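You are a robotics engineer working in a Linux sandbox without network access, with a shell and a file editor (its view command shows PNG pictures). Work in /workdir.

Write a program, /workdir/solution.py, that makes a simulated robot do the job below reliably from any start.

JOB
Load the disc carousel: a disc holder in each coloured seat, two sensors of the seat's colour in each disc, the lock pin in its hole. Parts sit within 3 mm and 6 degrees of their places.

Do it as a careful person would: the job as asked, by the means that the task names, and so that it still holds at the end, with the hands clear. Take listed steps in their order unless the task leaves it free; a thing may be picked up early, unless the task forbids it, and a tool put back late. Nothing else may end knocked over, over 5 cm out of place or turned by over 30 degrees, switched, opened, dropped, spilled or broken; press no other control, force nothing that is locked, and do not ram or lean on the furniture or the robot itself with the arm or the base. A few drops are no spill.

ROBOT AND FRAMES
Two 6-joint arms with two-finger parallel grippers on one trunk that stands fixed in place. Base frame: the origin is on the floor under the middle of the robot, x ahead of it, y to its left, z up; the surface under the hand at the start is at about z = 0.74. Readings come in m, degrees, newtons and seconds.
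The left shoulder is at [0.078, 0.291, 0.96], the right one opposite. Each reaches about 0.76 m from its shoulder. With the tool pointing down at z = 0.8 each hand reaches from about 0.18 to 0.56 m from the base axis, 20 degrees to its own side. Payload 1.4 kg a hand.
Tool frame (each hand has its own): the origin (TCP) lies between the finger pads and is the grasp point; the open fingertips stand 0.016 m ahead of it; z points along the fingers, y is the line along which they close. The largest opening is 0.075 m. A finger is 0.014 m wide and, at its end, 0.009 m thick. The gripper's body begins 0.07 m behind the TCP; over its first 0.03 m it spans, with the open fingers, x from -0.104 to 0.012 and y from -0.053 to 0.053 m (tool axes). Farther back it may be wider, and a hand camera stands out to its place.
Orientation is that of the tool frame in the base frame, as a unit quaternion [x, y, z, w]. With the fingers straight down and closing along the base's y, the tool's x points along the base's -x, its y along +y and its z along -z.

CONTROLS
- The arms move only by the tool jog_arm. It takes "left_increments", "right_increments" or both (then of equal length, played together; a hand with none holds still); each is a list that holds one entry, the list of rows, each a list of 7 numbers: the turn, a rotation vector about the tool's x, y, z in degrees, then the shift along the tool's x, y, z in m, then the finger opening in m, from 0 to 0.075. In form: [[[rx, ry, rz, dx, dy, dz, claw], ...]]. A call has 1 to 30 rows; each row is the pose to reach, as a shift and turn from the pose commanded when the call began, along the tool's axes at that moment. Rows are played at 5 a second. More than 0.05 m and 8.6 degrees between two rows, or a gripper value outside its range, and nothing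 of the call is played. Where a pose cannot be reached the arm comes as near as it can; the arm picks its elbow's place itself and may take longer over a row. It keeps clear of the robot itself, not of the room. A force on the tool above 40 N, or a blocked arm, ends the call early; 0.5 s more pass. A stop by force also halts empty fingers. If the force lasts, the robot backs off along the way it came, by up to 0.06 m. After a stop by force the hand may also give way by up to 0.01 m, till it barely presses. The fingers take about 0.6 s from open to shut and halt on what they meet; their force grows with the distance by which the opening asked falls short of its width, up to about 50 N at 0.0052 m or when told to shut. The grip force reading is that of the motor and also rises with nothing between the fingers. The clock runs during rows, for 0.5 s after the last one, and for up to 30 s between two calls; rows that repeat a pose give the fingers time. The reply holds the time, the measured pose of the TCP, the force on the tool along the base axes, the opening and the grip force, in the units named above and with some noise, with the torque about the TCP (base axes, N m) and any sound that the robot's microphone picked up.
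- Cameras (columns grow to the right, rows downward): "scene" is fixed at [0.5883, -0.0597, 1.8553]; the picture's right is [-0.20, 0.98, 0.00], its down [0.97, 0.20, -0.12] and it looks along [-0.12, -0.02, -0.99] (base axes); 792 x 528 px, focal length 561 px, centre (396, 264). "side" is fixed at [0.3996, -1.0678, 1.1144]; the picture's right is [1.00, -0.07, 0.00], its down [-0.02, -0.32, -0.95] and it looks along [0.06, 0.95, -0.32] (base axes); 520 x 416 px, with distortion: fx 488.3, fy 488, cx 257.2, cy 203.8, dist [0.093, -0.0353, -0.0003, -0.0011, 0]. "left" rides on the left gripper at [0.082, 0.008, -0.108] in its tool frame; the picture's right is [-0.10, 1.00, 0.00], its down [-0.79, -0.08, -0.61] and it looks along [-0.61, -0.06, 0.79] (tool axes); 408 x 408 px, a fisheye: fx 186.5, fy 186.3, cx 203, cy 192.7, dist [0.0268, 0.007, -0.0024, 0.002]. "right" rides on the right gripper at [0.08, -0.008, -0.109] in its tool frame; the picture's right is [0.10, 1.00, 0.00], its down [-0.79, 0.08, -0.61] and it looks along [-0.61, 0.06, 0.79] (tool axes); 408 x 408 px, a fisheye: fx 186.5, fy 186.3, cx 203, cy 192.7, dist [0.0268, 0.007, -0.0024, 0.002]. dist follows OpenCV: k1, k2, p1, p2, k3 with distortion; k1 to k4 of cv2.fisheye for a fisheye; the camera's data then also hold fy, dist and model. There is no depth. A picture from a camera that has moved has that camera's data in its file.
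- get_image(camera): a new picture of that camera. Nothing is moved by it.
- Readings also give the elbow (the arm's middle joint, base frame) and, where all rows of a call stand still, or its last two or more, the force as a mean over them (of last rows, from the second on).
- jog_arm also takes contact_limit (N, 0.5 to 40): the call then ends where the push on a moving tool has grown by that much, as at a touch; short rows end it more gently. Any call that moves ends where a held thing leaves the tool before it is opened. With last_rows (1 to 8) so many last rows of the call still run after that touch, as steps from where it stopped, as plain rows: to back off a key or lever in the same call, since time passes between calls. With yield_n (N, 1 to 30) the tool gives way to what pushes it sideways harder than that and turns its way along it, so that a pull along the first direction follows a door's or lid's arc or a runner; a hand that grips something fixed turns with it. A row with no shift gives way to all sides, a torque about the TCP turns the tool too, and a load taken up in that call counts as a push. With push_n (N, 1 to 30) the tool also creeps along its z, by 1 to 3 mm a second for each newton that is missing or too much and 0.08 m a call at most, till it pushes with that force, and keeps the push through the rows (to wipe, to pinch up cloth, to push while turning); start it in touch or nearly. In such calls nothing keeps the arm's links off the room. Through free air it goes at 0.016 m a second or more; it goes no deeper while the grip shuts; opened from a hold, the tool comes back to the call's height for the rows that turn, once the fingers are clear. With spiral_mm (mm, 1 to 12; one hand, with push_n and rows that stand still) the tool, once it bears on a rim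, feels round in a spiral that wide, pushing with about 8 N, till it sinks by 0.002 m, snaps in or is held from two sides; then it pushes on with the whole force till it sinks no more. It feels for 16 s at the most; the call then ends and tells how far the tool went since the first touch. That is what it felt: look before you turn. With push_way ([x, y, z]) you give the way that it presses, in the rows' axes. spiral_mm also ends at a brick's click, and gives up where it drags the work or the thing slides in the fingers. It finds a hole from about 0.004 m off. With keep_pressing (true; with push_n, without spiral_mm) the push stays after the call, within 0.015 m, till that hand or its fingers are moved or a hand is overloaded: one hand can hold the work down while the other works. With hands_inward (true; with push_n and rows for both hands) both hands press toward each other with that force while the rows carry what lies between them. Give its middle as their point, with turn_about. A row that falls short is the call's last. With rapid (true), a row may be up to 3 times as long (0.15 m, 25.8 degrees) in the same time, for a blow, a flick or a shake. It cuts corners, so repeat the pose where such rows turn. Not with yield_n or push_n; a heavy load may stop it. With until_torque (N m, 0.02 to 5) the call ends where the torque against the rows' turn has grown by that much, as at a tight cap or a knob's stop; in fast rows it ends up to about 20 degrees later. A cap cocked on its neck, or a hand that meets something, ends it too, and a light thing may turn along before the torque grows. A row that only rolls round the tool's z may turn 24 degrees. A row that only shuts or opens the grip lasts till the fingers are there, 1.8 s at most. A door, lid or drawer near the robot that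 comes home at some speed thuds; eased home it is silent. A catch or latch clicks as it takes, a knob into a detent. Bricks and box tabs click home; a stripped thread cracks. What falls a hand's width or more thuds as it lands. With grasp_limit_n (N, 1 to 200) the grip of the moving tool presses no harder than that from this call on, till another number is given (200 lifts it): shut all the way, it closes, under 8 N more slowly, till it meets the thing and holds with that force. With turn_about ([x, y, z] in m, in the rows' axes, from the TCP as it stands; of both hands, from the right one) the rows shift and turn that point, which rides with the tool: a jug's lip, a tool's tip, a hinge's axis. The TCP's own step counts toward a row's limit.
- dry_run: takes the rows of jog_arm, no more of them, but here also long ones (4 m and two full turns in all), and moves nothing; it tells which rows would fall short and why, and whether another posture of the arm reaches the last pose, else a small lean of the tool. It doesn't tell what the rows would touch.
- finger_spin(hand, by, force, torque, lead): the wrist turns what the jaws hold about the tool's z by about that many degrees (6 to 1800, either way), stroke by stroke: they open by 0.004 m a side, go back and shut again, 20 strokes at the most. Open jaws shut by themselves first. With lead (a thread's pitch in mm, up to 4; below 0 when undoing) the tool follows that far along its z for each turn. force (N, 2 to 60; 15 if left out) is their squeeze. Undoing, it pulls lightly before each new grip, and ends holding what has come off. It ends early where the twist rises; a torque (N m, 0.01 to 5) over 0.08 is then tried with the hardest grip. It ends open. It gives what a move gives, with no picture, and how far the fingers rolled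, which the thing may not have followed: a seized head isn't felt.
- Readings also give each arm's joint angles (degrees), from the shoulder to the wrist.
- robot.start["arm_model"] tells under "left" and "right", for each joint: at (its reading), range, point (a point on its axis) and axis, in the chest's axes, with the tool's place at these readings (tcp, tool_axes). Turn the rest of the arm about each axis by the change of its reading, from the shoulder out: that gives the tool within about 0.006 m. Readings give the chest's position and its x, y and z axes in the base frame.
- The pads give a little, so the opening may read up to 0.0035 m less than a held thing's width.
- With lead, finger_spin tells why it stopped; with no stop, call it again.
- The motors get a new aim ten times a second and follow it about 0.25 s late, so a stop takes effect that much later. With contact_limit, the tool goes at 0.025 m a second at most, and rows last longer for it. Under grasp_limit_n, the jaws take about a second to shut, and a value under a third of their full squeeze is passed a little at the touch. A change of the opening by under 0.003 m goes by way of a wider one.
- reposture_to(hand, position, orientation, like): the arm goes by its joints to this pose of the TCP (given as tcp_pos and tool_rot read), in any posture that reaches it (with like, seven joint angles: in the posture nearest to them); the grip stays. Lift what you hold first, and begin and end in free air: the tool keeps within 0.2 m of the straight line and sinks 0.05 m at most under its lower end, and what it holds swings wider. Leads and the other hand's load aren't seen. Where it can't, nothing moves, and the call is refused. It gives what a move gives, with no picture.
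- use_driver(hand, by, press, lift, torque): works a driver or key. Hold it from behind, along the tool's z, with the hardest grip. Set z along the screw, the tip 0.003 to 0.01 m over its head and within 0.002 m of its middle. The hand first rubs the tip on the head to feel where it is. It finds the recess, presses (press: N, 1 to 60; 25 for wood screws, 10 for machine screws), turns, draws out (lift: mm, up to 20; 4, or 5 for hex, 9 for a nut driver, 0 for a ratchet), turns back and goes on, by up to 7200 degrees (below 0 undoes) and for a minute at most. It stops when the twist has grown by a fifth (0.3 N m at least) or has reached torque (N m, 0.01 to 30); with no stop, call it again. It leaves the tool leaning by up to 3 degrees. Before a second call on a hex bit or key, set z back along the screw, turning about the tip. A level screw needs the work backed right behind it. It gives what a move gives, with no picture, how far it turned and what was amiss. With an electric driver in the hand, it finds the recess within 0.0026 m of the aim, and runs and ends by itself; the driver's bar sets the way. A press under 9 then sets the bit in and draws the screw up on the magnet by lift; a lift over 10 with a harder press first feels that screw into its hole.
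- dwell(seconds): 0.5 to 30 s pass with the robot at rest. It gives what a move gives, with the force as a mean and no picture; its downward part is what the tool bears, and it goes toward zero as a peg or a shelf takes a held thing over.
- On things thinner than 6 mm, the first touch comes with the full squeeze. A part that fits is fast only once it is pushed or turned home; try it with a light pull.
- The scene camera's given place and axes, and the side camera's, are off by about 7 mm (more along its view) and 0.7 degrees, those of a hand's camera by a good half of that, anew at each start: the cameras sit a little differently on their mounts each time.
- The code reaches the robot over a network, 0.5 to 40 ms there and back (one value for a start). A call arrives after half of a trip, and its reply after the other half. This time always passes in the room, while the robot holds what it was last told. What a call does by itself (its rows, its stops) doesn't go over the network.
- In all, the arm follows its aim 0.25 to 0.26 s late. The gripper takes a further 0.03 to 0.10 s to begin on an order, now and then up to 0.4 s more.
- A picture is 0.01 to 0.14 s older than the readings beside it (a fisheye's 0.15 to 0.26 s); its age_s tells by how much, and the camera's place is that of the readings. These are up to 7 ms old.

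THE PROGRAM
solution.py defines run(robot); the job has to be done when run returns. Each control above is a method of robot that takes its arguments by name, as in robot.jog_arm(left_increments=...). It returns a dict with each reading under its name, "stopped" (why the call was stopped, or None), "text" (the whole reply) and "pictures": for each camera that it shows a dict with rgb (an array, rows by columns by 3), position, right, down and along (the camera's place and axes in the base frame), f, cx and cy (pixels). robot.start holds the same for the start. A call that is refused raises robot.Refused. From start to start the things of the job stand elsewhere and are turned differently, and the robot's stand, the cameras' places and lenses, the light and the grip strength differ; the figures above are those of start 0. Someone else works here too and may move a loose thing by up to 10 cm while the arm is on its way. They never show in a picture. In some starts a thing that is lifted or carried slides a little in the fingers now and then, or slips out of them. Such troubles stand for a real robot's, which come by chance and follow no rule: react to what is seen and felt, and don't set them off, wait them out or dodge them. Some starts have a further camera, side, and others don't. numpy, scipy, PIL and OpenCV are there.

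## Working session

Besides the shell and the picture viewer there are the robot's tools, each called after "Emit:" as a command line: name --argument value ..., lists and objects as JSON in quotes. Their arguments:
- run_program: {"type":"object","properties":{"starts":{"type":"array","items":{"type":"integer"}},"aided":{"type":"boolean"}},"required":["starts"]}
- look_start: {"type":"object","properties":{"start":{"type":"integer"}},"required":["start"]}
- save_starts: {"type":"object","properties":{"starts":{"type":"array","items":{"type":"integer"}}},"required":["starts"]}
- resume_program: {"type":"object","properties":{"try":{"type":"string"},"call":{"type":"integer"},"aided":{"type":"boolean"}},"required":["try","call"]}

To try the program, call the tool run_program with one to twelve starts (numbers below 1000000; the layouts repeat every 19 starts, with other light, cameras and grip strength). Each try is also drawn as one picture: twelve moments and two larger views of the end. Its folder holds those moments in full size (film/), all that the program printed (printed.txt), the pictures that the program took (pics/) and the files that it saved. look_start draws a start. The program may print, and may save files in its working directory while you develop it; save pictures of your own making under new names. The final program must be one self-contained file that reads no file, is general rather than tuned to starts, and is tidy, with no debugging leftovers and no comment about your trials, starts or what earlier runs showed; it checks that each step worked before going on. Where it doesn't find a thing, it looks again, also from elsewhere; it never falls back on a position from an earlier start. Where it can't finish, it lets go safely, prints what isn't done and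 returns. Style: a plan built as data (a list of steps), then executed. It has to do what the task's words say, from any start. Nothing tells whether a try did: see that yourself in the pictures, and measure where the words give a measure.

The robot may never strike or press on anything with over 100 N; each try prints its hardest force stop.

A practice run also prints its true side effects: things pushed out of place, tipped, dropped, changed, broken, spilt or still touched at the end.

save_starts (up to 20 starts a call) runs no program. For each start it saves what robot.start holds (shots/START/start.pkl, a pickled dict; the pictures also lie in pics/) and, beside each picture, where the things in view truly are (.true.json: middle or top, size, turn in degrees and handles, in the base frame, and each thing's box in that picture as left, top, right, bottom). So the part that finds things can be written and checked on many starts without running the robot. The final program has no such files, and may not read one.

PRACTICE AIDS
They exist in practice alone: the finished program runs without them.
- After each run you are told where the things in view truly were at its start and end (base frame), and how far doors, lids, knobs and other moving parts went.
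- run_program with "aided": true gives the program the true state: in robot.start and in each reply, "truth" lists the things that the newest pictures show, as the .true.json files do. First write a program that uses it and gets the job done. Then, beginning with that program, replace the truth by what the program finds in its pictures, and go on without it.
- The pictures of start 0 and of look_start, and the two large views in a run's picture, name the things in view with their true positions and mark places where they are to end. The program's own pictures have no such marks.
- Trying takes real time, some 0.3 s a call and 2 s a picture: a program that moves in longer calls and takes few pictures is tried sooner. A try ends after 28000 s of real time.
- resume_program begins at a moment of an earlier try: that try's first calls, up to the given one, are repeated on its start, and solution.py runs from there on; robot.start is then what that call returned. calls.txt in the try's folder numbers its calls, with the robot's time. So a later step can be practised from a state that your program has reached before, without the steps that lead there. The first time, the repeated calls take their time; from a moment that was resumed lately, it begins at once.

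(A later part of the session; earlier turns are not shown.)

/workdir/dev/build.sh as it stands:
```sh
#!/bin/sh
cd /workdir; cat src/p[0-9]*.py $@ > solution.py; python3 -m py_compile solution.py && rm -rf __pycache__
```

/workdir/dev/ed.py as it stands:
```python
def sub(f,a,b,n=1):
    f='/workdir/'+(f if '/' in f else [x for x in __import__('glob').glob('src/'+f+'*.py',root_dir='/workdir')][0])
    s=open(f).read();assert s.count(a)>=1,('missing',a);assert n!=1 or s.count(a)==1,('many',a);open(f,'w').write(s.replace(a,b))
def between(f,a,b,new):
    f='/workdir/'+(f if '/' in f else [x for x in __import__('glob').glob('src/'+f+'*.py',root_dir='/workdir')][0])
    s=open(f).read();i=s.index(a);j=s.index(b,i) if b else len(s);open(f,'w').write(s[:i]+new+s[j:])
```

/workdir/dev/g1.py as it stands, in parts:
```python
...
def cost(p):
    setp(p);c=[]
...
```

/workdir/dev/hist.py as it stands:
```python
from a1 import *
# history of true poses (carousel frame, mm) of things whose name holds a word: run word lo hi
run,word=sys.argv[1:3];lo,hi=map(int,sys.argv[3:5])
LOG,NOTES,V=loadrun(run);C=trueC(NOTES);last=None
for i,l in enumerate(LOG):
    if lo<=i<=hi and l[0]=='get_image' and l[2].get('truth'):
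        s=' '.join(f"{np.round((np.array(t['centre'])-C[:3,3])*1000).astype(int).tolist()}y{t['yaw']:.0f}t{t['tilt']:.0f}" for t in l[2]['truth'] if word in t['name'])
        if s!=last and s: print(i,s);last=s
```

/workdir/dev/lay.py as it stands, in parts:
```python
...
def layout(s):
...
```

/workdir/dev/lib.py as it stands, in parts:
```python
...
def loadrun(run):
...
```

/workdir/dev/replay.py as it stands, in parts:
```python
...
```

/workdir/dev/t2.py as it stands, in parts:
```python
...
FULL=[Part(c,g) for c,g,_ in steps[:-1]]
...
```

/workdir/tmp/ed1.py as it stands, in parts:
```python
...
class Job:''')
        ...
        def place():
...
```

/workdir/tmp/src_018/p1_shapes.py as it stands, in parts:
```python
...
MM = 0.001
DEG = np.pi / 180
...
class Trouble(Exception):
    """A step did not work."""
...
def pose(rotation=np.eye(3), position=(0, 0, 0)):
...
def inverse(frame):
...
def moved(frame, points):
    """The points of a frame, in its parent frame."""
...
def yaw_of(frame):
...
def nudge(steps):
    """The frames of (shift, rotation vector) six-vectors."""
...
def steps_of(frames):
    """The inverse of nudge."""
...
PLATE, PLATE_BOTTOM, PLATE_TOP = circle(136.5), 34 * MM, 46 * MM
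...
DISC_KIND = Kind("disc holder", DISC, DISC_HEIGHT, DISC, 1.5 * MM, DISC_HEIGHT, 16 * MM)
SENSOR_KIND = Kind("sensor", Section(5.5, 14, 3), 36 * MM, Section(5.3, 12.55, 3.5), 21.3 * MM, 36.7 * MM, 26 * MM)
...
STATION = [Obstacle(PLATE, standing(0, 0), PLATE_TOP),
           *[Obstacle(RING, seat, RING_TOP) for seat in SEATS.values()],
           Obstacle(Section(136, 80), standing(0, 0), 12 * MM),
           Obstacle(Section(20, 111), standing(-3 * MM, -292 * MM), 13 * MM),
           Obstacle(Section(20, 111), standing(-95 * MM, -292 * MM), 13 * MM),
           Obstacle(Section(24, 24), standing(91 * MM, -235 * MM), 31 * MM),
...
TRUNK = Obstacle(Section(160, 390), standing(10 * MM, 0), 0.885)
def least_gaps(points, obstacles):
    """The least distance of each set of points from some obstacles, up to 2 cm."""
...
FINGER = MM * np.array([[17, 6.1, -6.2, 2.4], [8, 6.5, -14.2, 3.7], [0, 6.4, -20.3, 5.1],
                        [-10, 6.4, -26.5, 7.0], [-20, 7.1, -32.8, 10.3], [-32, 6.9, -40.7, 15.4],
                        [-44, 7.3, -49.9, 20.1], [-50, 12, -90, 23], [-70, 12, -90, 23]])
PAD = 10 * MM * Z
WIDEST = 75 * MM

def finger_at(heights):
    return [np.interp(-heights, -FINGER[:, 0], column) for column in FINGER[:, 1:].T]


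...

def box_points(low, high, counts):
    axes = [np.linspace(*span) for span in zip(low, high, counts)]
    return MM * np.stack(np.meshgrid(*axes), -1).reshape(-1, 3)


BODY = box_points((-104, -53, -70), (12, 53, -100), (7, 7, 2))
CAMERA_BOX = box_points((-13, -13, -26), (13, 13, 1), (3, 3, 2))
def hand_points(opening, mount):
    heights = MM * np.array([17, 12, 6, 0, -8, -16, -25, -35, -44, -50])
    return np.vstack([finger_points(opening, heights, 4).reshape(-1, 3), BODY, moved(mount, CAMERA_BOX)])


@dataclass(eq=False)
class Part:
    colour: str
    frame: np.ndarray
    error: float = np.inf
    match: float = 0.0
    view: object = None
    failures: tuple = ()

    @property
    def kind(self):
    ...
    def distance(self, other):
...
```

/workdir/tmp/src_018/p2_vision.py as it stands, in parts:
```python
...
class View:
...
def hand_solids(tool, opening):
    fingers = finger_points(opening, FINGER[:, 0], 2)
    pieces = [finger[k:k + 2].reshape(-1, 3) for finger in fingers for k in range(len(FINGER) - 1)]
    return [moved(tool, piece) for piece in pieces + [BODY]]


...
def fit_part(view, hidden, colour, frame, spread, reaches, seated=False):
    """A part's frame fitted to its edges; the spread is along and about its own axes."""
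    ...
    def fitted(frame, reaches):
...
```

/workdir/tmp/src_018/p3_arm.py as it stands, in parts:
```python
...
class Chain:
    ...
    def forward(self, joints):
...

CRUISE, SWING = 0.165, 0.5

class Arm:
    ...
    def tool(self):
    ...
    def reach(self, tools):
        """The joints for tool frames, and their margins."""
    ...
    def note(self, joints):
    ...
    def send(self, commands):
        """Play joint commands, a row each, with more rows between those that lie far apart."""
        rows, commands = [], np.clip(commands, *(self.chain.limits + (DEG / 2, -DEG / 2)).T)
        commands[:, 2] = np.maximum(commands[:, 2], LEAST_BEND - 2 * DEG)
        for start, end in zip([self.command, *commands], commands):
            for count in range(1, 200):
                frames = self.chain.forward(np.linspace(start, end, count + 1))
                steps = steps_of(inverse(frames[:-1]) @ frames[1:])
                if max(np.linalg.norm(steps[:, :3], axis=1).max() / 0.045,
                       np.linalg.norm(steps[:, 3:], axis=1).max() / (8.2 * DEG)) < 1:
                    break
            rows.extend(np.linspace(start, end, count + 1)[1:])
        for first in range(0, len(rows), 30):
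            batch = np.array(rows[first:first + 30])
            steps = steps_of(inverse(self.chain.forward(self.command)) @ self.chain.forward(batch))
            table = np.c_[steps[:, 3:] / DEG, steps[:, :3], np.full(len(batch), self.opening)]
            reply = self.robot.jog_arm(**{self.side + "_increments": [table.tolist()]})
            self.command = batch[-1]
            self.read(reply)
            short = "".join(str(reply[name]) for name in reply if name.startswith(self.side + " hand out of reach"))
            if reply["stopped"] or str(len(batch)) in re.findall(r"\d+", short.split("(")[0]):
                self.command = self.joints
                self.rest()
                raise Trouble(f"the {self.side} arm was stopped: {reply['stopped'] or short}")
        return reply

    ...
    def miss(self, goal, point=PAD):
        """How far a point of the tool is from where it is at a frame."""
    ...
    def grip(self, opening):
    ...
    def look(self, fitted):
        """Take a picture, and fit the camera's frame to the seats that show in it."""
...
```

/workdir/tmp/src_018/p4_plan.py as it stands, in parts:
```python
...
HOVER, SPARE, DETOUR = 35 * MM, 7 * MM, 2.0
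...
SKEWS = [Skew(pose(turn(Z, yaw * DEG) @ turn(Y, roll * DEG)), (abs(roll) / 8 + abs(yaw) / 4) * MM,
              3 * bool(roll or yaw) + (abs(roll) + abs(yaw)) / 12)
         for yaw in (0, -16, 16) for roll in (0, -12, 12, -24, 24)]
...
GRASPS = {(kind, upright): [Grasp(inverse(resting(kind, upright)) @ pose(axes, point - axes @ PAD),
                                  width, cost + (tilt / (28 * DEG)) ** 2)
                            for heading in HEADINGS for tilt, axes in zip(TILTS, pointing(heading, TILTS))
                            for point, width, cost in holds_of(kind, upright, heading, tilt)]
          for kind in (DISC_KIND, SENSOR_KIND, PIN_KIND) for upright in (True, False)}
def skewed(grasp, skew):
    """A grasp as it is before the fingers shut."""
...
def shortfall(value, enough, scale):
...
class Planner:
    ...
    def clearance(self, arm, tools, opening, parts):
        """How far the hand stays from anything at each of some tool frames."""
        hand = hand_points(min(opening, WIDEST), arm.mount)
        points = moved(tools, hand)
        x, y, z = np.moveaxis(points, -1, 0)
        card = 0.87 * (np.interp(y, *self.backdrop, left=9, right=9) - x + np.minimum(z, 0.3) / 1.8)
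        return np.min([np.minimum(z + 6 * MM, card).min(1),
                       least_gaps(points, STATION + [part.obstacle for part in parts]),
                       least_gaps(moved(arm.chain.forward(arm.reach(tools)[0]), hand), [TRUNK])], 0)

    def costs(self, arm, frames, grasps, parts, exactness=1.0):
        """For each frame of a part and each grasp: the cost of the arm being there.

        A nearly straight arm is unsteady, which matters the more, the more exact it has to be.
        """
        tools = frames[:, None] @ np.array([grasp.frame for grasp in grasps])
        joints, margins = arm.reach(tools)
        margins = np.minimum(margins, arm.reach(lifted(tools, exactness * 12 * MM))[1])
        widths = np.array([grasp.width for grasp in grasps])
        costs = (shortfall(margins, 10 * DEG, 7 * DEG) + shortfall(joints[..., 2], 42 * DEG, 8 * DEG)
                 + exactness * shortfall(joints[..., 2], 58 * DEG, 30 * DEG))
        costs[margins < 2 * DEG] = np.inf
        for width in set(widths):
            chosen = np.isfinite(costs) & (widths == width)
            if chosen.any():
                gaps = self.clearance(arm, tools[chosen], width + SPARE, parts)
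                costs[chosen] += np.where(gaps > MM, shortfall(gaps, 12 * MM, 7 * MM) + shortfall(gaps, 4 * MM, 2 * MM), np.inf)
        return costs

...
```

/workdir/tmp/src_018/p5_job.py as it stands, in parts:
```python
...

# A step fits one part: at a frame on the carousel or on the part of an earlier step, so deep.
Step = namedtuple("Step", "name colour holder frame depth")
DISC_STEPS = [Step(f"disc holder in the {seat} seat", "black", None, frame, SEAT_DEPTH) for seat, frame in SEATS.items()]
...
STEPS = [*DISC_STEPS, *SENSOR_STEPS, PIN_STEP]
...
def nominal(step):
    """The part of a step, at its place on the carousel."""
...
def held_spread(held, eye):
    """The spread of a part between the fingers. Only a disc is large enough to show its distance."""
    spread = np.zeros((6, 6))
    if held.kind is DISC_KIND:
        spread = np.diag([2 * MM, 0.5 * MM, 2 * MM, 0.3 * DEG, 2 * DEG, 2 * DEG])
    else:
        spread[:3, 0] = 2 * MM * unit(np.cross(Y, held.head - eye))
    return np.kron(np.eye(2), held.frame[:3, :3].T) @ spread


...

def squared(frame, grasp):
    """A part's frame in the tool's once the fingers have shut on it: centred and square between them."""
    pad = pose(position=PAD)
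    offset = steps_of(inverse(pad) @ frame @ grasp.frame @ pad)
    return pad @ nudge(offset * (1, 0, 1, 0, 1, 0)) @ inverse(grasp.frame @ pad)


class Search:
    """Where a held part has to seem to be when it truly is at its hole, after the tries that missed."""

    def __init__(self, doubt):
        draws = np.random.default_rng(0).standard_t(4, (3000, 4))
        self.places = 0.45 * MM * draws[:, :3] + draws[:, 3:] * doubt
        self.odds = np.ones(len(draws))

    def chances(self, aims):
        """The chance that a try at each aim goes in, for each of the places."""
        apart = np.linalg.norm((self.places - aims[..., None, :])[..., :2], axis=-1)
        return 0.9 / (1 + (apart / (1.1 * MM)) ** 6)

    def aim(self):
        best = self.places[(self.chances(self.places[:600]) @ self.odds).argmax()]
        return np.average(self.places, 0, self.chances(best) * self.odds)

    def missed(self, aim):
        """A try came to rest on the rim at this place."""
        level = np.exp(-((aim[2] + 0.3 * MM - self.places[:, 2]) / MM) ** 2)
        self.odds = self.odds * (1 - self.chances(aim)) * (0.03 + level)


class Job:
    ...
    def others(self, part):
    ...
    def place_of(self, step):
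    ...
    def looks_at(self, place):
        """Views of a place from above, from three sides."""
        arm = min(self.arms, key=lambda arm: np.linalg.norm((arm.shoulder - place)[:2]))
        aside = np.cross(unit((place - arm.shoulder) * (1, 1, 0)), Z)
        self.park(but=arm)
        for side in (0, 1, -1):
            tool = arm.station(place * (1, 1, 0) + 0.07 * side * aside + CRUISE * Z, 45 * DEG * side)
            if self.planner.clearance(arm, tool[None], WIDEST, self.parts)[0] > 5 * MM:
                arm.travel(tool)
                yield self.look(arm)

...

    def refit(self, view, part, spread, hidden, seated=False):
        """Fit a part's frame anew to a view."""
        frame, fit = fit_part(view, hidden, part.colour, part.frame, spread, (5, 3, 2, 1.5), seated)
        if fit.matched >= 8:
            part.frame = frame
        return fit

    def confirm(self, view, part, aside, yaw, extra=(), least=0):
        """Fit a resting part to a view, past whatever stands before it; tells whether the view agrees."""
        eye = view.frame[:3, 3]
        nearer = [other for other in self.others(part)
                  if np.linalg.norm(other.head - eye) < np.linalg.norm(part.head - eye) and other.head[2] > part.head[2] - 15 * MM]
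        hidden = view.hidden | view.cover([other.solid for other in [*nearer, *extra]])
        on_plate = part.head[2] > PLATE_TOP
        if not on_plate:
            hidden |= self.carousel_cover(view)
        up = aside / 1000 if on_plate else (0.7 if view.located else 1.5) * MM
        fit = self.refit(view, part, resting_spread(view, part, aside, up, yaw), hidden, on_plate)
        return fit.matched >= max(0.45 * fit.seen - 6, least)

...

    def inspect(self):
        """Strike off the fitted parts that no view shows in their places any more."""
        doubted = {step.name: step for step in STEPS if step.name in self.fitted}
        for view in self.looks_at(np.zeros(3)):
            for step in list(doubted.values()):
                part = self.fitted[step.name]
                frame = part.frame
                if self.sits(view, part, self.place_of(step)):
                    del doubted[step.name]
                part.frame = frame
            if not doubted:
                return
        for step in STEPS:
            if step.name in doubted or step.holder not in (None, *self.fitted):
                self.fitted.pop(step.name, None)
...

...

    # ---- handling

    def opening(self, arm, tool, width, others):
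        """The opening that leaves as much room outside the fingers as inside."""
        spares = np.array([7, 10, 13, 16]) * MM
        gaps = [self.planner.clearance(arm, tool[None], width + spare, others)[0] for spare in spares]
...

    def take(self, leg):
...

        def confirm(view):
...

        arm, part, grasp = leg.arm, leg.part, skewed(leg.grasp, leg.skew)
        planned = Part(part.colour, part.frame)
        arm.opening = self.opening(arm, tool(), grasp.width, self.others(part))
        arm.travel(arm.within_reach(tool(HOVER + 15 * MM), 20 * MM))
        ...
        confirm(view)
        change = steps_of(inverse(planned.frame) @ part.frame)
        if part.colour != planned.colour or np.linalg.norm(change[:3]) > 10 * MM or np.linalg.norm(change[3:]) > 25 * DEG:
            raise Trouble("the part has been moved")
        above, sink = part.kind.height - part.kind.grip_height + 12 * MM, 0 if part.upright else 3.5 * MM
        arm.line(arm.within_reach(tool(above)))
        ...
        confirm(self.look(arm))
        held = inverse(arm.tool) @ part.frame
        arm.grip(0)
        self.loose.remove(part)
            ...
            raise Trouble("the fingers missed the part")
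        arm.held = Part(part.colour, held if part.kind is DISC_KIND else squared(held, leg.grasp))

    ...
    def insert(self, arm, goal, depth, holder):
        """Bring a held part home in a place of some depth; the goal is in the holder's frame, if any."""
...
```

```bash
cd /workdir; export OMP_NUM_THREADS=1 OPENBLAS_NUM_THREADS=1; python3 dev/hist.py 018_10 yellow 684 1030 | head -30; awk '$1>=690 && $1<=706' runs/018_start10/log.txt | cut -c1-150 | head -24
```

```text
688 [-86, 61, 106]y-126t1 [-64, 47, 75]y54t0
691 [-86, 61, 90]y-126t0 [-64, 47, 75]y54t0
700 [-85, 62, 75]y-127t1 [-64, 47, 75]y54t0
704 [-85, 62, 75]y-127t0 [-64, 47, 75]y54t0
742 [-85, 62, 75]y-127t1 [-64, 47, 75]y54t0
753 [-84, 63, 75]y-127t1 [-64, 47, 75]y54t0
761 [-84, 63, 75]y-127t0 [-64, 47, 75]y54t0
776 [-84, 63, 75]y-126t1 [-64, 47, 75]y54t0
791 [-84, 63, 75]y-126t0 [-64, 47, 75]y54t0
806 [-84, 63, 75]y-127t1 [-64, 47, 75]y54t0
821 [-84, 63, 75]y-127t0 [-64, 47, 75]y54t0
836 [-84, 63, 75]y-127t1 [-64, 47, 75]y54t0
841 [-84, 63, 75]y-127t0 [-64, 47, 75]y54t0
 691   look l True 144 0.99 tip moved [-0.2 -0.1 0.2] q [61, 33, 93, 51, 90, -65]
 691     refit yellow 46/58 [0.0 -0.2 0.1][-0.0 0.0 -0.0] at [-85.7 61.3 71.7] -35.7
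 691     refit black 37/37 [-0.0 -0.0 -0.0][0.0 0.0 -0.1] at [-74.8 54.5 46.0] 144.0
 696   settle True 5 [-1.4 1.1 5.7] -> [-0.0 0.0 4.0][0.6 0.3 -0.6]
 697   dip [7.5] moved [-1.3 2.5 -8.9] F [0.0, 0.1, -0.9]
 698   press [8.1 0.0] moved [0.8 -1.3 -4.5] F [-0.7, 0.7, 3.7]
 700   look l True 138 1.01 tip moved [0.1 0.3 0.4] q [61, 35, 94, 49, 90, -66]
 700     refit yellow 43/58 [0.0 -0.2 0.2][0.0 0.0 -0.0] at [-85.2 62.1 57.2] -36.6
 700     refit black 26/26 [0.1 -0.1 -0.0][0.0 0.0 -0.1] at [-74.9 54.6 46.0] 143.9
 701   grip [20.6 21.1] 0.0
 702   line z [128.1] miss [-0.5 2.7 -2.3] F [-0.6, -0.6, -2.0]
 704   look l True 171 1.04 tip moved [-0.4 -0.4 -0.1] q [60, 32, 90, 56, 90, -66]
 704     refit yellow 58/58 [-0.0 0.2 -0.0][0.0 0.0 1.0] at [-85.1 62.3 57.0] -35.5
 704   sits yellow off [-0.2 -0.1 -0.0][0.0 0.0 0.6]
```

```bash
cd /workdir; for r in 9 10 13 14; do awk -v r=$r '/TAKE/{t=$4; sub(/\[.*/,"",t)} /PUT/{n=0} /press \[.* 3.0\]/{print r,t,prev; print r,t,$0} {prev=$0}' runs/018_start$r/log.txt | grep -v "^10 ora" | cut -c1-80; done | head -40
```

```text
9 bla  178   dip [6.2] moved [-0.8 0.8 -6.5] F [4.3, -4.3, 0.2]
9 bla  179   press [6.2 0.0] moved [1.0 -0.8 -2.6] F [2.2, -2.5, 3.0]
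10 bla  129   press [3.5 0.0] moved [2.6 1.4 3.9] F [3.7, 1.9, 1.0]
10 bla  130   press [7.4 3.0] moved [-1.8 -0.9 -4.9] F [-8.9, -4.6, 1.1]
10 bla  161   dip [6.4] moved [-1.1 1.0 -5.9] F [3.5, -3.6, -0.1]
10 bla  162   press [7.0 0.0] moved [1.0 -1.0 -4.0] F [-1.3, 0.7, 3.0]
10 gre  359   press [9.0 0.0] moved [0.2 0.2 -0.4] F [-1.6, -0.9, 8.2]
10 gre  360   press [9.0 3.0] moved [0.5 -0.7 -8.4] F [-3.7, -2.6, 1.5]
13 gre  415   press [9.0 0.0] moved [-0.3 1.1 -0.3] F [0.8, 0.1, 7.9]
13 gre  416   press [9.0 3.0] moved [0.9 -0.4 -0.3] F [-2.2, -1.4, 6.7]
13 gre  429   press [9.0 0.0] moved [0.3 0.4 -0.3] F [1.8, -1.1, 7.3]
13 gre  430   press [9.0 3.0] moved [-1.6 -0.2 -8.4] F [-4.8, -1.2, 1.2]
13 gre  431   press [6.8 0.0] moved [0.5 0.3 -0.4] F [0.3, -0.3, 6.7]
13 gre  432   press [6.4 3.0] moved [0.1 1.3 -0.2] F [-1.3, -1.3, 4.5]
13 blu  503   press [9.0 0.0] moved [0.9 0.3 -0.7] F [2.9, 2.1, 6.2]
13 blu  504   press [9.0 3.0] moved [-0.1 -0.0 -0.4] F [-6.2, -2.0, 3.5]
13 pur  585   press [9.0 0.0] moved [0.0 0.5 -0.7] F [5.1, 2.6, 7.5]
13 pur  586   press [9.0 3.0] moved [-0.7 -0.6 -8.3] F [-9.2, -4.1, 0.4]
14 bla   84   press [6.3 0.0] moved [0.0 -0.0 -0.1] F [6.7, -5.0, 6.4]
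14 bla   85   press [6.2 3.0] moved [2.3 -1.6 -4.7] F [-7.8, 3.9, 0.3]
14 pur  472   press [6.7 0.0] moved [2.8 1.6 -1.1] F [-0.3, -0.8, 2.6]
14 pur  473   press [5.6 3.0] moved [-0.6 0.7 -0.3] F [-1.4, -0.8, 2.6]
14 pur  508   press [9.0 0.0] moved [2.9 1.7 -1.0] F [3.5, 1.5, 3.6]
14 pur  509   press [9.0 3.0] moved [-1.2 -0.7 -8.3] F [-8.8, -5.4, 1.0]
```

```bash
cd /workdir; export OMP_NUM_THREADS=1 OPENBLAS_NUM_THREADS=1; python3 - <<'E'
import sys;sys.path.insert(0,'dev')
from ed import *
between('p1','PAD = 10 * MM * Z','def box_points','''# The room that a finger needs: the wedge between its tip and its root.
WEDGE = MM * np.array([[17, 6.1, -6.2, 2.4], [-57, 8, -98, 23]])
PAD = 10 * MM * Z
WIDEST = 75 * MM


def finger_at(shape, heights):
    return [np.interp(-heights, -shape[:, 0], column) for column in shape[:, 1:].T]


def finger_points(shape, opening, heights, across):
    """Points of both fingers, by finger and height."""
    near, far, thickness = finger_at(shape, heights)
    x = near[:, None] + (far - near)[:, None] * np.linspace(0, 1, across)
    faces = [np.stack(np.broadcast_arrays(x, y, heights[:, None]), -1)
             for y in (opening / 2, opening / 2 + thickness[:, None])]
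    finger = np.concatenate(faces, 1)
    return np.stack([finger, finger * (1, -1, 1)])


def finger_gaps(tools, opening, obstacles):
    """For each of some tool frames: about how far the fingers stay from the obstacles' top edges."""
    rims = np.vstack([moved(frame, np.c_[section.points[::2], np.full(72, top - frame[2, 3])])
                      for section, frame, top in obstacles])
    near = (rims > tools[:, :3, 3].min(0) - 0.12) & (rims < tools[:, :3, 3].max(0) + 0.12)
    x, y, z = np.moveaxis(moved(inverse(tools), rims[near.all(1)]), -1, 0)
    y, (near, far, thickness) = np.abs(y) - opening / 2, finger_at(WEDGE, z)
    return np.max([x - near, 0.63 * (far - x), -y, y - thickness, z - WEDGE[0, 0]], 0).min(1, initial=0.02)


''')
sub('p1','''    heights = MM * np.array([17, 12, 6, 0, -8, -16, -25, -35, -44, -50])
    return np.vstack([finger_points(opening, heights, 4).reshape(-1, 3), BODY, moved(mount, CAMERA_BOX)])''','''    fingers = finger_points(WEDGE, opening, MM * np.array([17, 12, 6, 0, -7, -15, -24, -34, -45, -57]), 2)
    return np.vstack([fingers.reshape(-1, 3), BODY, moved(mount, CAMERA_BOX)])''')
sub('p2','finger_points(opening, FINGER[:, 0], 2)','finger_points(FINGER, opening, FINGER[:, 0], 2)')
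sub('p2','finger_at(heights)','finger_at(FINGER, heights)')
between('p4','        hand = hand_points(min','    def costs','''        opening, obstacles = min(opening, WIDEST), STATION + [part.obstacle for part in parts]
        hand = hand_points(opening, arm.mount)
        points = moved(tools, hand)
        x, y, z = np.moveaxis(points, -1, 0)
        card = 0.87 * (np.interp(y, *self.backdrop, left=9, right=9) - x + np.minimum(z, 0.3) / 1.8)
        return np.min([np.minimum(z + 6 * MM, card).min(1),
                       least_gaps(points, obstacles), finger_gaps(tools, opening, obstacles),
                       least_gaps(moved(arm.chain.forward(arm.reach(tools)[0]), hand), [TRUNK])], 0)

''')
E
python3 dev/t2.py 0 1 2 3 4 5 6 7 8 9 > /tmp/o1 & python3 dev/t2.py 10 11 12 13 14 15 16 17 18 > /tmp/o2; wait; cat /tmp/o1 /tmp/o2 | grep -E "==|IMPOS|early| t [0-9]|gap [0-3]/|/[0-3] elb" | cut -c1-150
```

```text
== 0 [ 0.48 -0.12]
  t 16.9
== 1 [ 0.38 -0.02]
  t 12.9
== 2 [ 0.43 -0.02]
  t 14.9
== 3 [ 0.38 -0.07]
  t 10.7
== 4 [ 0.38 -0.17]
  t 11.5
== 5 [ 0.43 -0.12]
  t 9.9
== 6 [ 0.38 -0.07]
  t 9.5
== 7 [ 0.38 -0.17]
   yellow outer [ 0.27 -0.28] r t-8 w25 sk0 pad0,32 gap 2/11 elb 154/124 c5.1
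  t 13.9
== 8 [ 0.38 -0.07]
   yellow outer [ 0.52 -0.01] r t22 w11 sk0 pad-7,33 gap 3/5 elb 52/114 c7.0
  t 20.0
== 9 [ 0.48 -0.02]
  t 28.5
== 10 [ 0.38 -0.07]
   yellow outer [ 0.27 -0.17] l t16 w11 sk[ 0. 16.] pad7,33 gap 1/6 elb 40/94 c14.1
  t 16.8
== 11 [0.43 0.03]
  t 19.3
== 12 [ 0.48 -0.02]
   purple outer [ 0.63 -0.06] r t37 w11 sk0 pad7,33 gap 3/15 elb 37/138 c13.0 ->[-0.1  -0.15]
  t 13.1
== 13 [ 0.43 -0.07]
  t 13.7
== 14 [ 0.43 -0.02]
  t 8.6
== 15 [ 0.38 -0.12]
   IMPOSSIBLE blue outer [ 0.445 -0.253] [ 0.065 -0.133] -95 take inf
   yellow outer [ 0.23 -0.08] r t33 w11 sk[-12.   0.] pad-7,33 gap 3/5 elb 111/136 c12.6
  t 15.5
== 16 [ 0.33 -0.12]
   IMPOSSIBLE black blue [0.209 0.01 ] [-0.121  0.13 ] -48 take inf
   green outer [ 0.2  -0.27] r t-24 w25 sk0 pad0,32 gap 6/2 elb 141/108 c5.4
   yellow outer [ 0.17 -0.38] r t-16 w25 sk0 pad0,32 gap 2/2 elb 140/116 c7.6
  t 12.2
== 17 [ 0.38 -0.12]
   yellow outer [ 0.43 -0.26] r t-16 w11 sk0 pad7,26 gap 2/4 elb 69/75 c5.2
  t 10.2
== 18 [ 0.38 -0.12]
   yellow outer [ 0.21 -0.24] r t-32 w25 sk0 pad0,32 gap 6/2 elb 142/97 c6.1
  t 12.2
```

```bash
cd /workdir; export OMP_NUM_THREADS=1 OPENBLAS_NUM_THREADS=1; cat > dev/t8.py <<'E'
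from t2 import *
s=int(sys.argv[1]);xy=np.array(list(map(float,sys.argv[2:4])));C,arms,room,P=layout(s)
p=min(P,key=lambda p:np.linalg.norm(p.frame[:2,3]-xy));others=[q for q in P if q is not p and (q.kind is not DISC_KIND)]+(FULL[:5] if p.kind is not DISC_KIND else [])
print(p.colour,p.frame[:2,3],yaw_of(p.frame)/DEG,'rim',PLATE.gap(p.solid).min(),[(q.colour,q.frame[:2,3].round(3)) for q in others if p.distance(q)<0.08])
R=[]
for arm in arms:
  for sk in SKEWS if p.kind is SENSOR_KIND else SKEWS[:1]:
    gs=[skewed(g,sk) for g in GRASPS[p.kind,True]];gs=[g for g in gs if np.isfinite(g.cost)]
    tools=p.frame@np.array([g.frame for g in gs]);j,m=arm.reach(tools)
    for g,t,mm_,jj in zip(gs,tools,m,j):
      if mm_>-2*DEG:
        op=g.width+SPARE;hand=hand_points(op,arm.mount);obs=STATION+[q.obstacle for q in others]
        gap=room.clearance(arm,t[None],op,others)[0]
        R.append((gap,arm.side,round(g.width*1000),'tilt',round(np.arcsin(-t[2,0])/DEG),'head',round(np.arctan2(-t[1,0],-t[0,0])/DEG),(steps_of(sk.turn)[4:]/DEG).round(),(moved(g.frame,PAD[None])[0]*1000).round(),'margin',round(mm_/DEG),(jj/DEG).round(),'pts/rim/trunk',np.round([least_gaps(moved(t[None],hand),obs)[0]*1000,finger_gaps(t[None],op,obs)[0]*1000,1000*least_gaps(moved(arm.chain.forward(jj[None]),hand),[TRUNK])[0]],1)))
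for r in sorted(R,key=lambda r:-r[0])[:7]: print(round(r[0]*1000,1),*r[1:])
E
python3 dev/t8.py 15 0.065 -0.133; python3 dev/t8.py 16 -0.121 0.13;  python3 dev/t8.py 10 -0.11 -0.10
```

```text
blue [ 0.065 -0.133] -95.0 rim 0.0009964092978170247 [('orange', array([ 0.121, -0.116])), ('black', array([ 0.028, -0.087]))]
0.8 right 15 tilt -16 head -21 [  0. -16.] [ 0.  7. 33.] margin 15 [ 2. 63. 58. 73. 84. 22.] pts/rim/trunk [ 0.8  0.8 20. ]
0.6 right 12 tilt -8 head -3 [12.  0.] [ 0.  7. 33.] margin 25 [ 1. 54. 73. 59. 77.  4.] pts/rim/trunk [ 0.6  1.7 20. ]
0.5 right 18 tilt 7 head -24 [ 24. -16.] [ 0.  7. 33.] margin 43 [ -4.  35. 109.  20.  70.  21.] pts/rim/trunk [ 0.5  0.9 20. ]
0.4 right 16 tilt -8 head -19 [ 12. -16.] [-0.  7. 26.] margin 29 [-1. 51. 81. 51. 76. 18.] pts/rim/trunk [ 0.4  2.7 20. ]
0.4 right 16 tilt -8 head -19 [ 12. -16.] [ 0.  7. 33.] margin 29 [-1. 50. 80. 52. 76. 18.] pts/rim/trunk [ 0.4  1.9 20. ]
0.3 right 16 tilt 0 head -21 [ 12. -16.] [ 0.  7. 33.] margin 35 [-0. 43. 92. 40. 79. 21.] pts/rim/trunk [ 0.3  0.6 20. ]
0.3 right 18 tilt 0 head -21 [ 24. -16.] [ 0.  7. 26.] margin 38 [-5. 42. 98. 32. 67. 17.] pts/rim/trunk [ 0.3  2.2 20. ]
black [-0.1207  0.1295] -47.99999999999999 rim 0.015199421320858886 []
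-0.0 right 54 tilt -8 head 42 [0. 0.] [-2.  0. 20.] margin 35 [61. 45. 92. 50. 87. 19.] pts/rim/trunk [ 0.5 -0.   0.7]
-0.2 left 54 tilt -16 head 42 [0. 0.] [-2.  0. 20.] margin 29 [ 47.  30. 124.  26.  74.  89.] pts/rim/trunk [ 0.4 -0.2  8. ]
-0.2 right 54 tilt -16 head 42 [0. 0.] [-2.  0. 20.] margin 27 [60. 53. 81. 61. 85. 17.] pts/rim/trunk [ 0.4 -0.2 11. ]
-0.5 left 54 tilt -24 head 42 [0. 0.] [-2.  0. 20.] margin 34 [ 43.  34. 123.  25.  66.  84.] pts/rim/trunk [ 0.4 -0.5 11.6]
-0.5 right 54 tilt -24 head 42 [0. 0.] [-2.  0. 20.] margin 15 [59. 61. 68. 73. 83. 16.] pts/rim/trunk [ 0.4 -0.5 10.7]
-0.6 left 54 tilt -32 head 42 [0. 0.] [-2.  0. 20.] margin 38 [ 39.  38. 121.  26.  58.  80.] pts/rim/trunk [ 0.4 -0.6 10.9]
-0.6 right 54 tilt -32 head 42 [0. 0.] [-2.  0. 20.] margin 2 [58. 71. 53. 86. 81. 14.] pts/rim/trunk [ 0.4 -0.6 10.2]
yellow [-0.113 -0.1  ] 81.0 rim 0.0026858268883730996 [('green', array([-0.107, -0.138])), ('black', array([-0.074, -0.054]))]
1.2 left 15 tilt 16 head -173 [ 0. 16.] [ 0.  7. 33.] margin 9 [  66.   69.   40.   75.   75. -107.] pts/rim/trunk [1.5 1.2 6.8]
-0.5 left 15 tilt 22 head -173 [ 0. 16.] [ 0.  7. 33.] margin 4 [  64.   74.   30.   83.   69. -110.] pts/rim/trunk [ 0.2 -0.5 19.3]
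-0.9 left 15 tilt 16 head -173 [ 0. 16.] [ 0.  7. 26.] margin 9 [  66.   69.   41.   74.   75. -107.] pts/rim/trunk [-0.7 -0.9  6.8]
-1.8 left 15 tilt 8 head -173 [ 0. 16.] [ 0. -0. 33.] margin 12 [  68.   66.   46.   69.   82. -105.] pts/rim/trunk [-1.8 -0.1  0.1]
-2.2 left 16 tilt 16 head -176 [12. 16.] [-0.  7. 33.] margin 9 [  65.   53.   71.   48.   71. -109.] pts/rim/trunk [-2.2  0.3  4.8]
-2.9 left 15 tilt 16 head -173 [ 0. 16.] [ 0. -0. 33.] margin 7 [  66.   71.   36.   77.   75. -108.] pts/rim/trunk [-2.9 -0.2 13.7]
-2.9 right 18 tilt 0 head 7 [-24.  16.] [-0.  7. 33.] margin 37 [ 15.  19. 138.  20.  66.   8.] pts/rim/trunk [-2.9 -2.8 -0.2]
```

```bash
cd /workdir; export OMP_NUM_THREADS=1 OPENBLAS_NUM_THREADS=1; python3 - <<'E'
import sys;sys.path.insert(0,'dev')
from ed import *
sub('p4','''                costs[chosen] += np.where(gaps > MM, shortfall(gaps, 12 * MM, 7 * MM) + shortfall(gaps, 4 * MM, 2 * MM), np.inf)
''','''                narrowness = shortfall(gaps, 12 * MM, 7 * MM) + shortfall(gaps, 4 * MM, 2 * MM)
                costs[chosen] += np.where(gaps > -2 * MM, narrowness, np.inf)
''')
sub('p3','CRUISE, SWING = 0.165, 0.5','# The height at which a hand crosses the table, and its greatest distance from the shoulder then.\nCRUISE, SWING = 0.19, 0.5')
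sub('p3','''                if max(np.linalg.norm(steps[:, :3], axis=1).max() / 0.045,
                       np.linalg.norm(steps[:, 3:], axis=1).max() / (8.2 * DEG)) < 1:''','''                if max(np.linalg.norm(steps[:, :3], axis=1).max() / 0.04,
                       np.linalg.norm(steps[:, 3:], axis=1).max() / (8.2 * DEG),
                       np.abs(end - start)[:3].max() / count / (6 * DEG)) < 1:''')
sub('p5','+ CRUISE * Z, 45','+ 0.165 * Z, 45')
between('p5','    def refit(','    def confirm(','''    def refit(self, view, part, spread, hidden, seated=False, reaches=(5, 3, 2, 1.5)):
        """Fit a part's frame anew to a view."""
        frame, fit = fit_part(view, hidden, part.colour, part.frame, spread, reaches, seated)
        if fit.matched >= 8:
            part.frame = frame
        return fit

''')
between('p5','    def inspect(','    # ---- handling','''    def shows(self, view, step):
        """Whether a view shows the part of a step in its place."""
        part = self.fitted[step.name]
        frame, sits = part.frame, self.sits(view, part, self.place_of(step))
        part.frame = frame
        return sits

    def inspect(self):
        """Strike off the fitted parts that no view shows in their places any more."""
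        doubted = [step for step in STEPS if step.name in self.fitted]
        for step in doubted:
            for view in self.looks_at(nominal(step).head) if step in doubted else ():
                doubted = [other for other in doubted if not self.shows(view, other)]
                if step not in doubted:
                    break
        for step in STEPS:
            if step in doubted or step.holder not in (None, *self.fitted):
                self.fitted.pop(step.name, None)
        if doubted:
            raise Trouble("no longer in place: " + "; ".join(step.name for step in doubted))

    def sight(self, arm, holder=None):
        """Look, and fit the held part and the disc that it goes into; tells whether the part was found."""
        view = self.look(arm)
        if arm.width < 4 * MM:
            raise Trouble("the part has slipped out of the fingers")
        part, slid = [Part(arm.held.colour, arm.tool @ arm.held.frame) for _ in range(2)]
        hidden = view.hidden if part.kind is DISC_KIND else view.border
        spread = held_spread(arm.held, arm.mount[:3, 3])
        fit = self.refit(view, part, spread, hidden)
        if fit.share < 0.7:
            wider = self.refit(view, slid, 2 * spread, hidden, reaches=(14, 10, 7, 5, 3, 2, 1.5))
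            if wider.matched > fit.matched + 10:
                part, fit = slid, wider
        arm.held.frame = inverse(arm.tool) @ part.frame
        if holder and not self.confirm(view, holder, 0.4 * MM, DEG, [part]):
            raise Trouble("the disc holder isn't in its seat")
        return fit.share > (0.35 if part.kind is DISC_KIND else 0.15)

''')
sub('p5','Step = namedtuple("Step", "name colour holder frame depth")','''@dataclass(eq=False)
class Step:
    """Fits one part: at a frame on the carousel, or on the part of an earlier step, so deep."""
    name: str
    colour: str
    holder: str
    frame: np.ndarray
    depth: float

''')
sub('p5','# A step fits one part: at a frame on the carousel or on the part of an earlier step, so deep.\n','')
sub('p5','spares = np.array([7, 10, 13, 16]) * MM','spares = np.array([5, 7, 10, 13, 16]) * MM')
sub('p5','''        arm, part, grasp = leg.arm, leg.part, skewed(leg.grasp, leg.skew)
        planned = Part(part.colour, part.frame)
''','''        def cost():
            return self.planner.costs(arm, part.frame[None], [grasp], self.others(part)).item()

        arm, part, grasp = leg.arm, leg.part, skewed(leg.grasp, leg.skew)
        colour, planned = part.colour, cost()
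''')
sub('p5','''        change = steps_of(inverse(planned.frame) @ part.frame)
        if part.colour != planned.colour or np.linalg.norm(change[:3]) > 10 * MM or np.linalg.norm(change[3:]) > 25 * DEG:
            raise Trouble("the part has been moved")
''','''        if part.colour != colour or cost() > 1.3 * planned + 2:
            raise Trouble("the part stands otherwise than planned")
''')
sub('p5','''        held = inverse(arm.tool) @ part.frame
        arm.grip(0)''','''        if arm.miss(tool())[2] > 5 * MM:
            raise Trouble("the hand doesn't get down to the part")
        held = inverse(arm.tool) @ part.frame
        arm.grip(0)''')
sub('p5','held if part.kind is DISC_KIND else squared(held, leg.grasp))','squared(held, leg.grasp, part.kind))')
between('p5','def squared(','class Search','''def squared(frame, grasp, kind):
    """A part's frame in the tool's once the fingers have shut on it: centred and square between them."""
    pad = pose(position=PAD)
    offset = steps_of(inverse(pad) @ frame @ grasp.frame @ pad)
    return pad @ nudge(offset * (1, 0, 1, 0, 1, kind is DISC_KIND)) @ inverse(grasp.frame @ pad)


''')
sub('p5','np.diag([2 * MM, 0.5 * MM, 2 * MM,','np.diag([2 * MM, MM, 2 * MM,')
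E
sh dev/build.sh dev/wrap.py
cat > dev/t9.py <<'E'
from replay import *
# held fit on recorded views: narrow vs wide
for run in sys.argv[1:]:
    LOG,NOTES,V=loadrun(run);n=0
    for k,i,s,d in NOTES:
        if k!='sight' or i-1 not in V or not V[i-1].refits: continue
        v=V[i-1];c,r=v.refits[0];tool=d['tool'];held=Part(c,inverse(tool)@r['before']);sp=held_spread(held,v.note['mount'][:3,3]);hid=v.hidden if c=='black' else v.border
        f1,a=fit_part(v,hid,c,r['before'],sp,(5,3,2,1.5));n+=1
        if a.share<0.7:
            f2,b=fit_part(v,hid,c,r['before'],2*sp,(14,10,7,5,3,2,1.5))
            if b.matched>a.matched+5 or a.share<0.3: print(run,i-1,c,a.matched,b.matched,a.seen,(steps_of(inverse(tool)@f2@inverse(r['before'])@tool)[:3]*1000).round(1))
    print(run,n)
E
python3 dev/t9.py 018_9 018_10 018_13 018_14 017_7 017_8 017_11 017_9 | head -40
```

```text
018_9 557 purple 5 5 58 [2.5 0.  1.6]
018_9 625 red 11 23 58 [6.8 0.  4.4]
018_9 955 blue 6 5 58 [2.3 0.  1.5]
018_9 958 blue 6 4 58 [2.  0.  1.3]
018_9 969 blue 6 6 58 [ 2.2 -0.   1.4]
018_9 63
018_10 664 yellow 23 33 58 [0.7 0.  0.5]
018_10 86
018_13 239 black 51 114 131 [0.7 3.9 0.7]
018_13 331 black 18 87 84 [4.2 0.6 4.5]
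018_13 469 green 14 14 58 [0. 0. 0.]
018_13 64
018_14 51
017_7 53
017_8 83
017_11 78
017_9 176 black 60 113 133 [ 0.2 -1.   8.8]
017_9 506 purple 15 16 58 [-3.1 -0.  -2.1]
017_9 52
```

```bash
cd /workdir; export OMP_NUM_THREADS=1 OPENBLAS_NUM_THREADS=1; python3 - <<'E'
import sys;sys.path.insert(0,'dev')
from ed import *
sub('p5','if wider.matched > fit.matched + 10:','if wider.share > max(fit.share + 0.15, 0.55):')
sub('p3','CRUISE, SWING = 0.19','CRUISE, SWING = 0.18')
E
python3 dev/t2.py 15 > /tmp/o1 & python3 dev/t2.py 16 > /tmp/o2; wait; cat /tmp/o1 /tmp/o2; sh dev/build.sh dev/wrap.py
```

```text
== 15 [ 0.38 -0.12]
   black green [0.57 0.16] l t-8 w58 sk0 pad0,16 gap 14/14 elb 58/114 c4.0 ->[-0.12  0.22]
   blue outer [ 0.44 -0.25] r t-8 w11 sk[12.  0.] pad7,33 gap 1/6 elb 73/76 c12.6
   red outer [ 0.32 -0.26] r t-16 w25 sk0 pad0,32 gap 4/17 elb 150/110 c5.8 ->[ 0.06 -0.3 ]
   yellow outer [ 0.23 -0.08] r t33 w11 sk[-12.   0.] pad-7,33 gap 3/5 elb 111/136 c12.6
  t 31.5
== 16 [ 0.33 -0.12]
   black blue [0.21 0.01] r t-8 w54 sk0 pad0,20 gap -0/5 elb 92/98 c10.0
   green outer [ 0.2  -0.27] r t-24 w25 sk0 pad0,32 gap 6/2 elb 141/108 c5.4
   blue outer [ 0.59 -0.35] r t41 w11 sk0 pad-7,33 gap 8/6 elb 91/153 c6.8
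   yellow outer [ 0.17 -0.38] r t-16 w25 sk0 pad0,32 gap 2/2 elb 140/116 c7.6
  t 23.4
```

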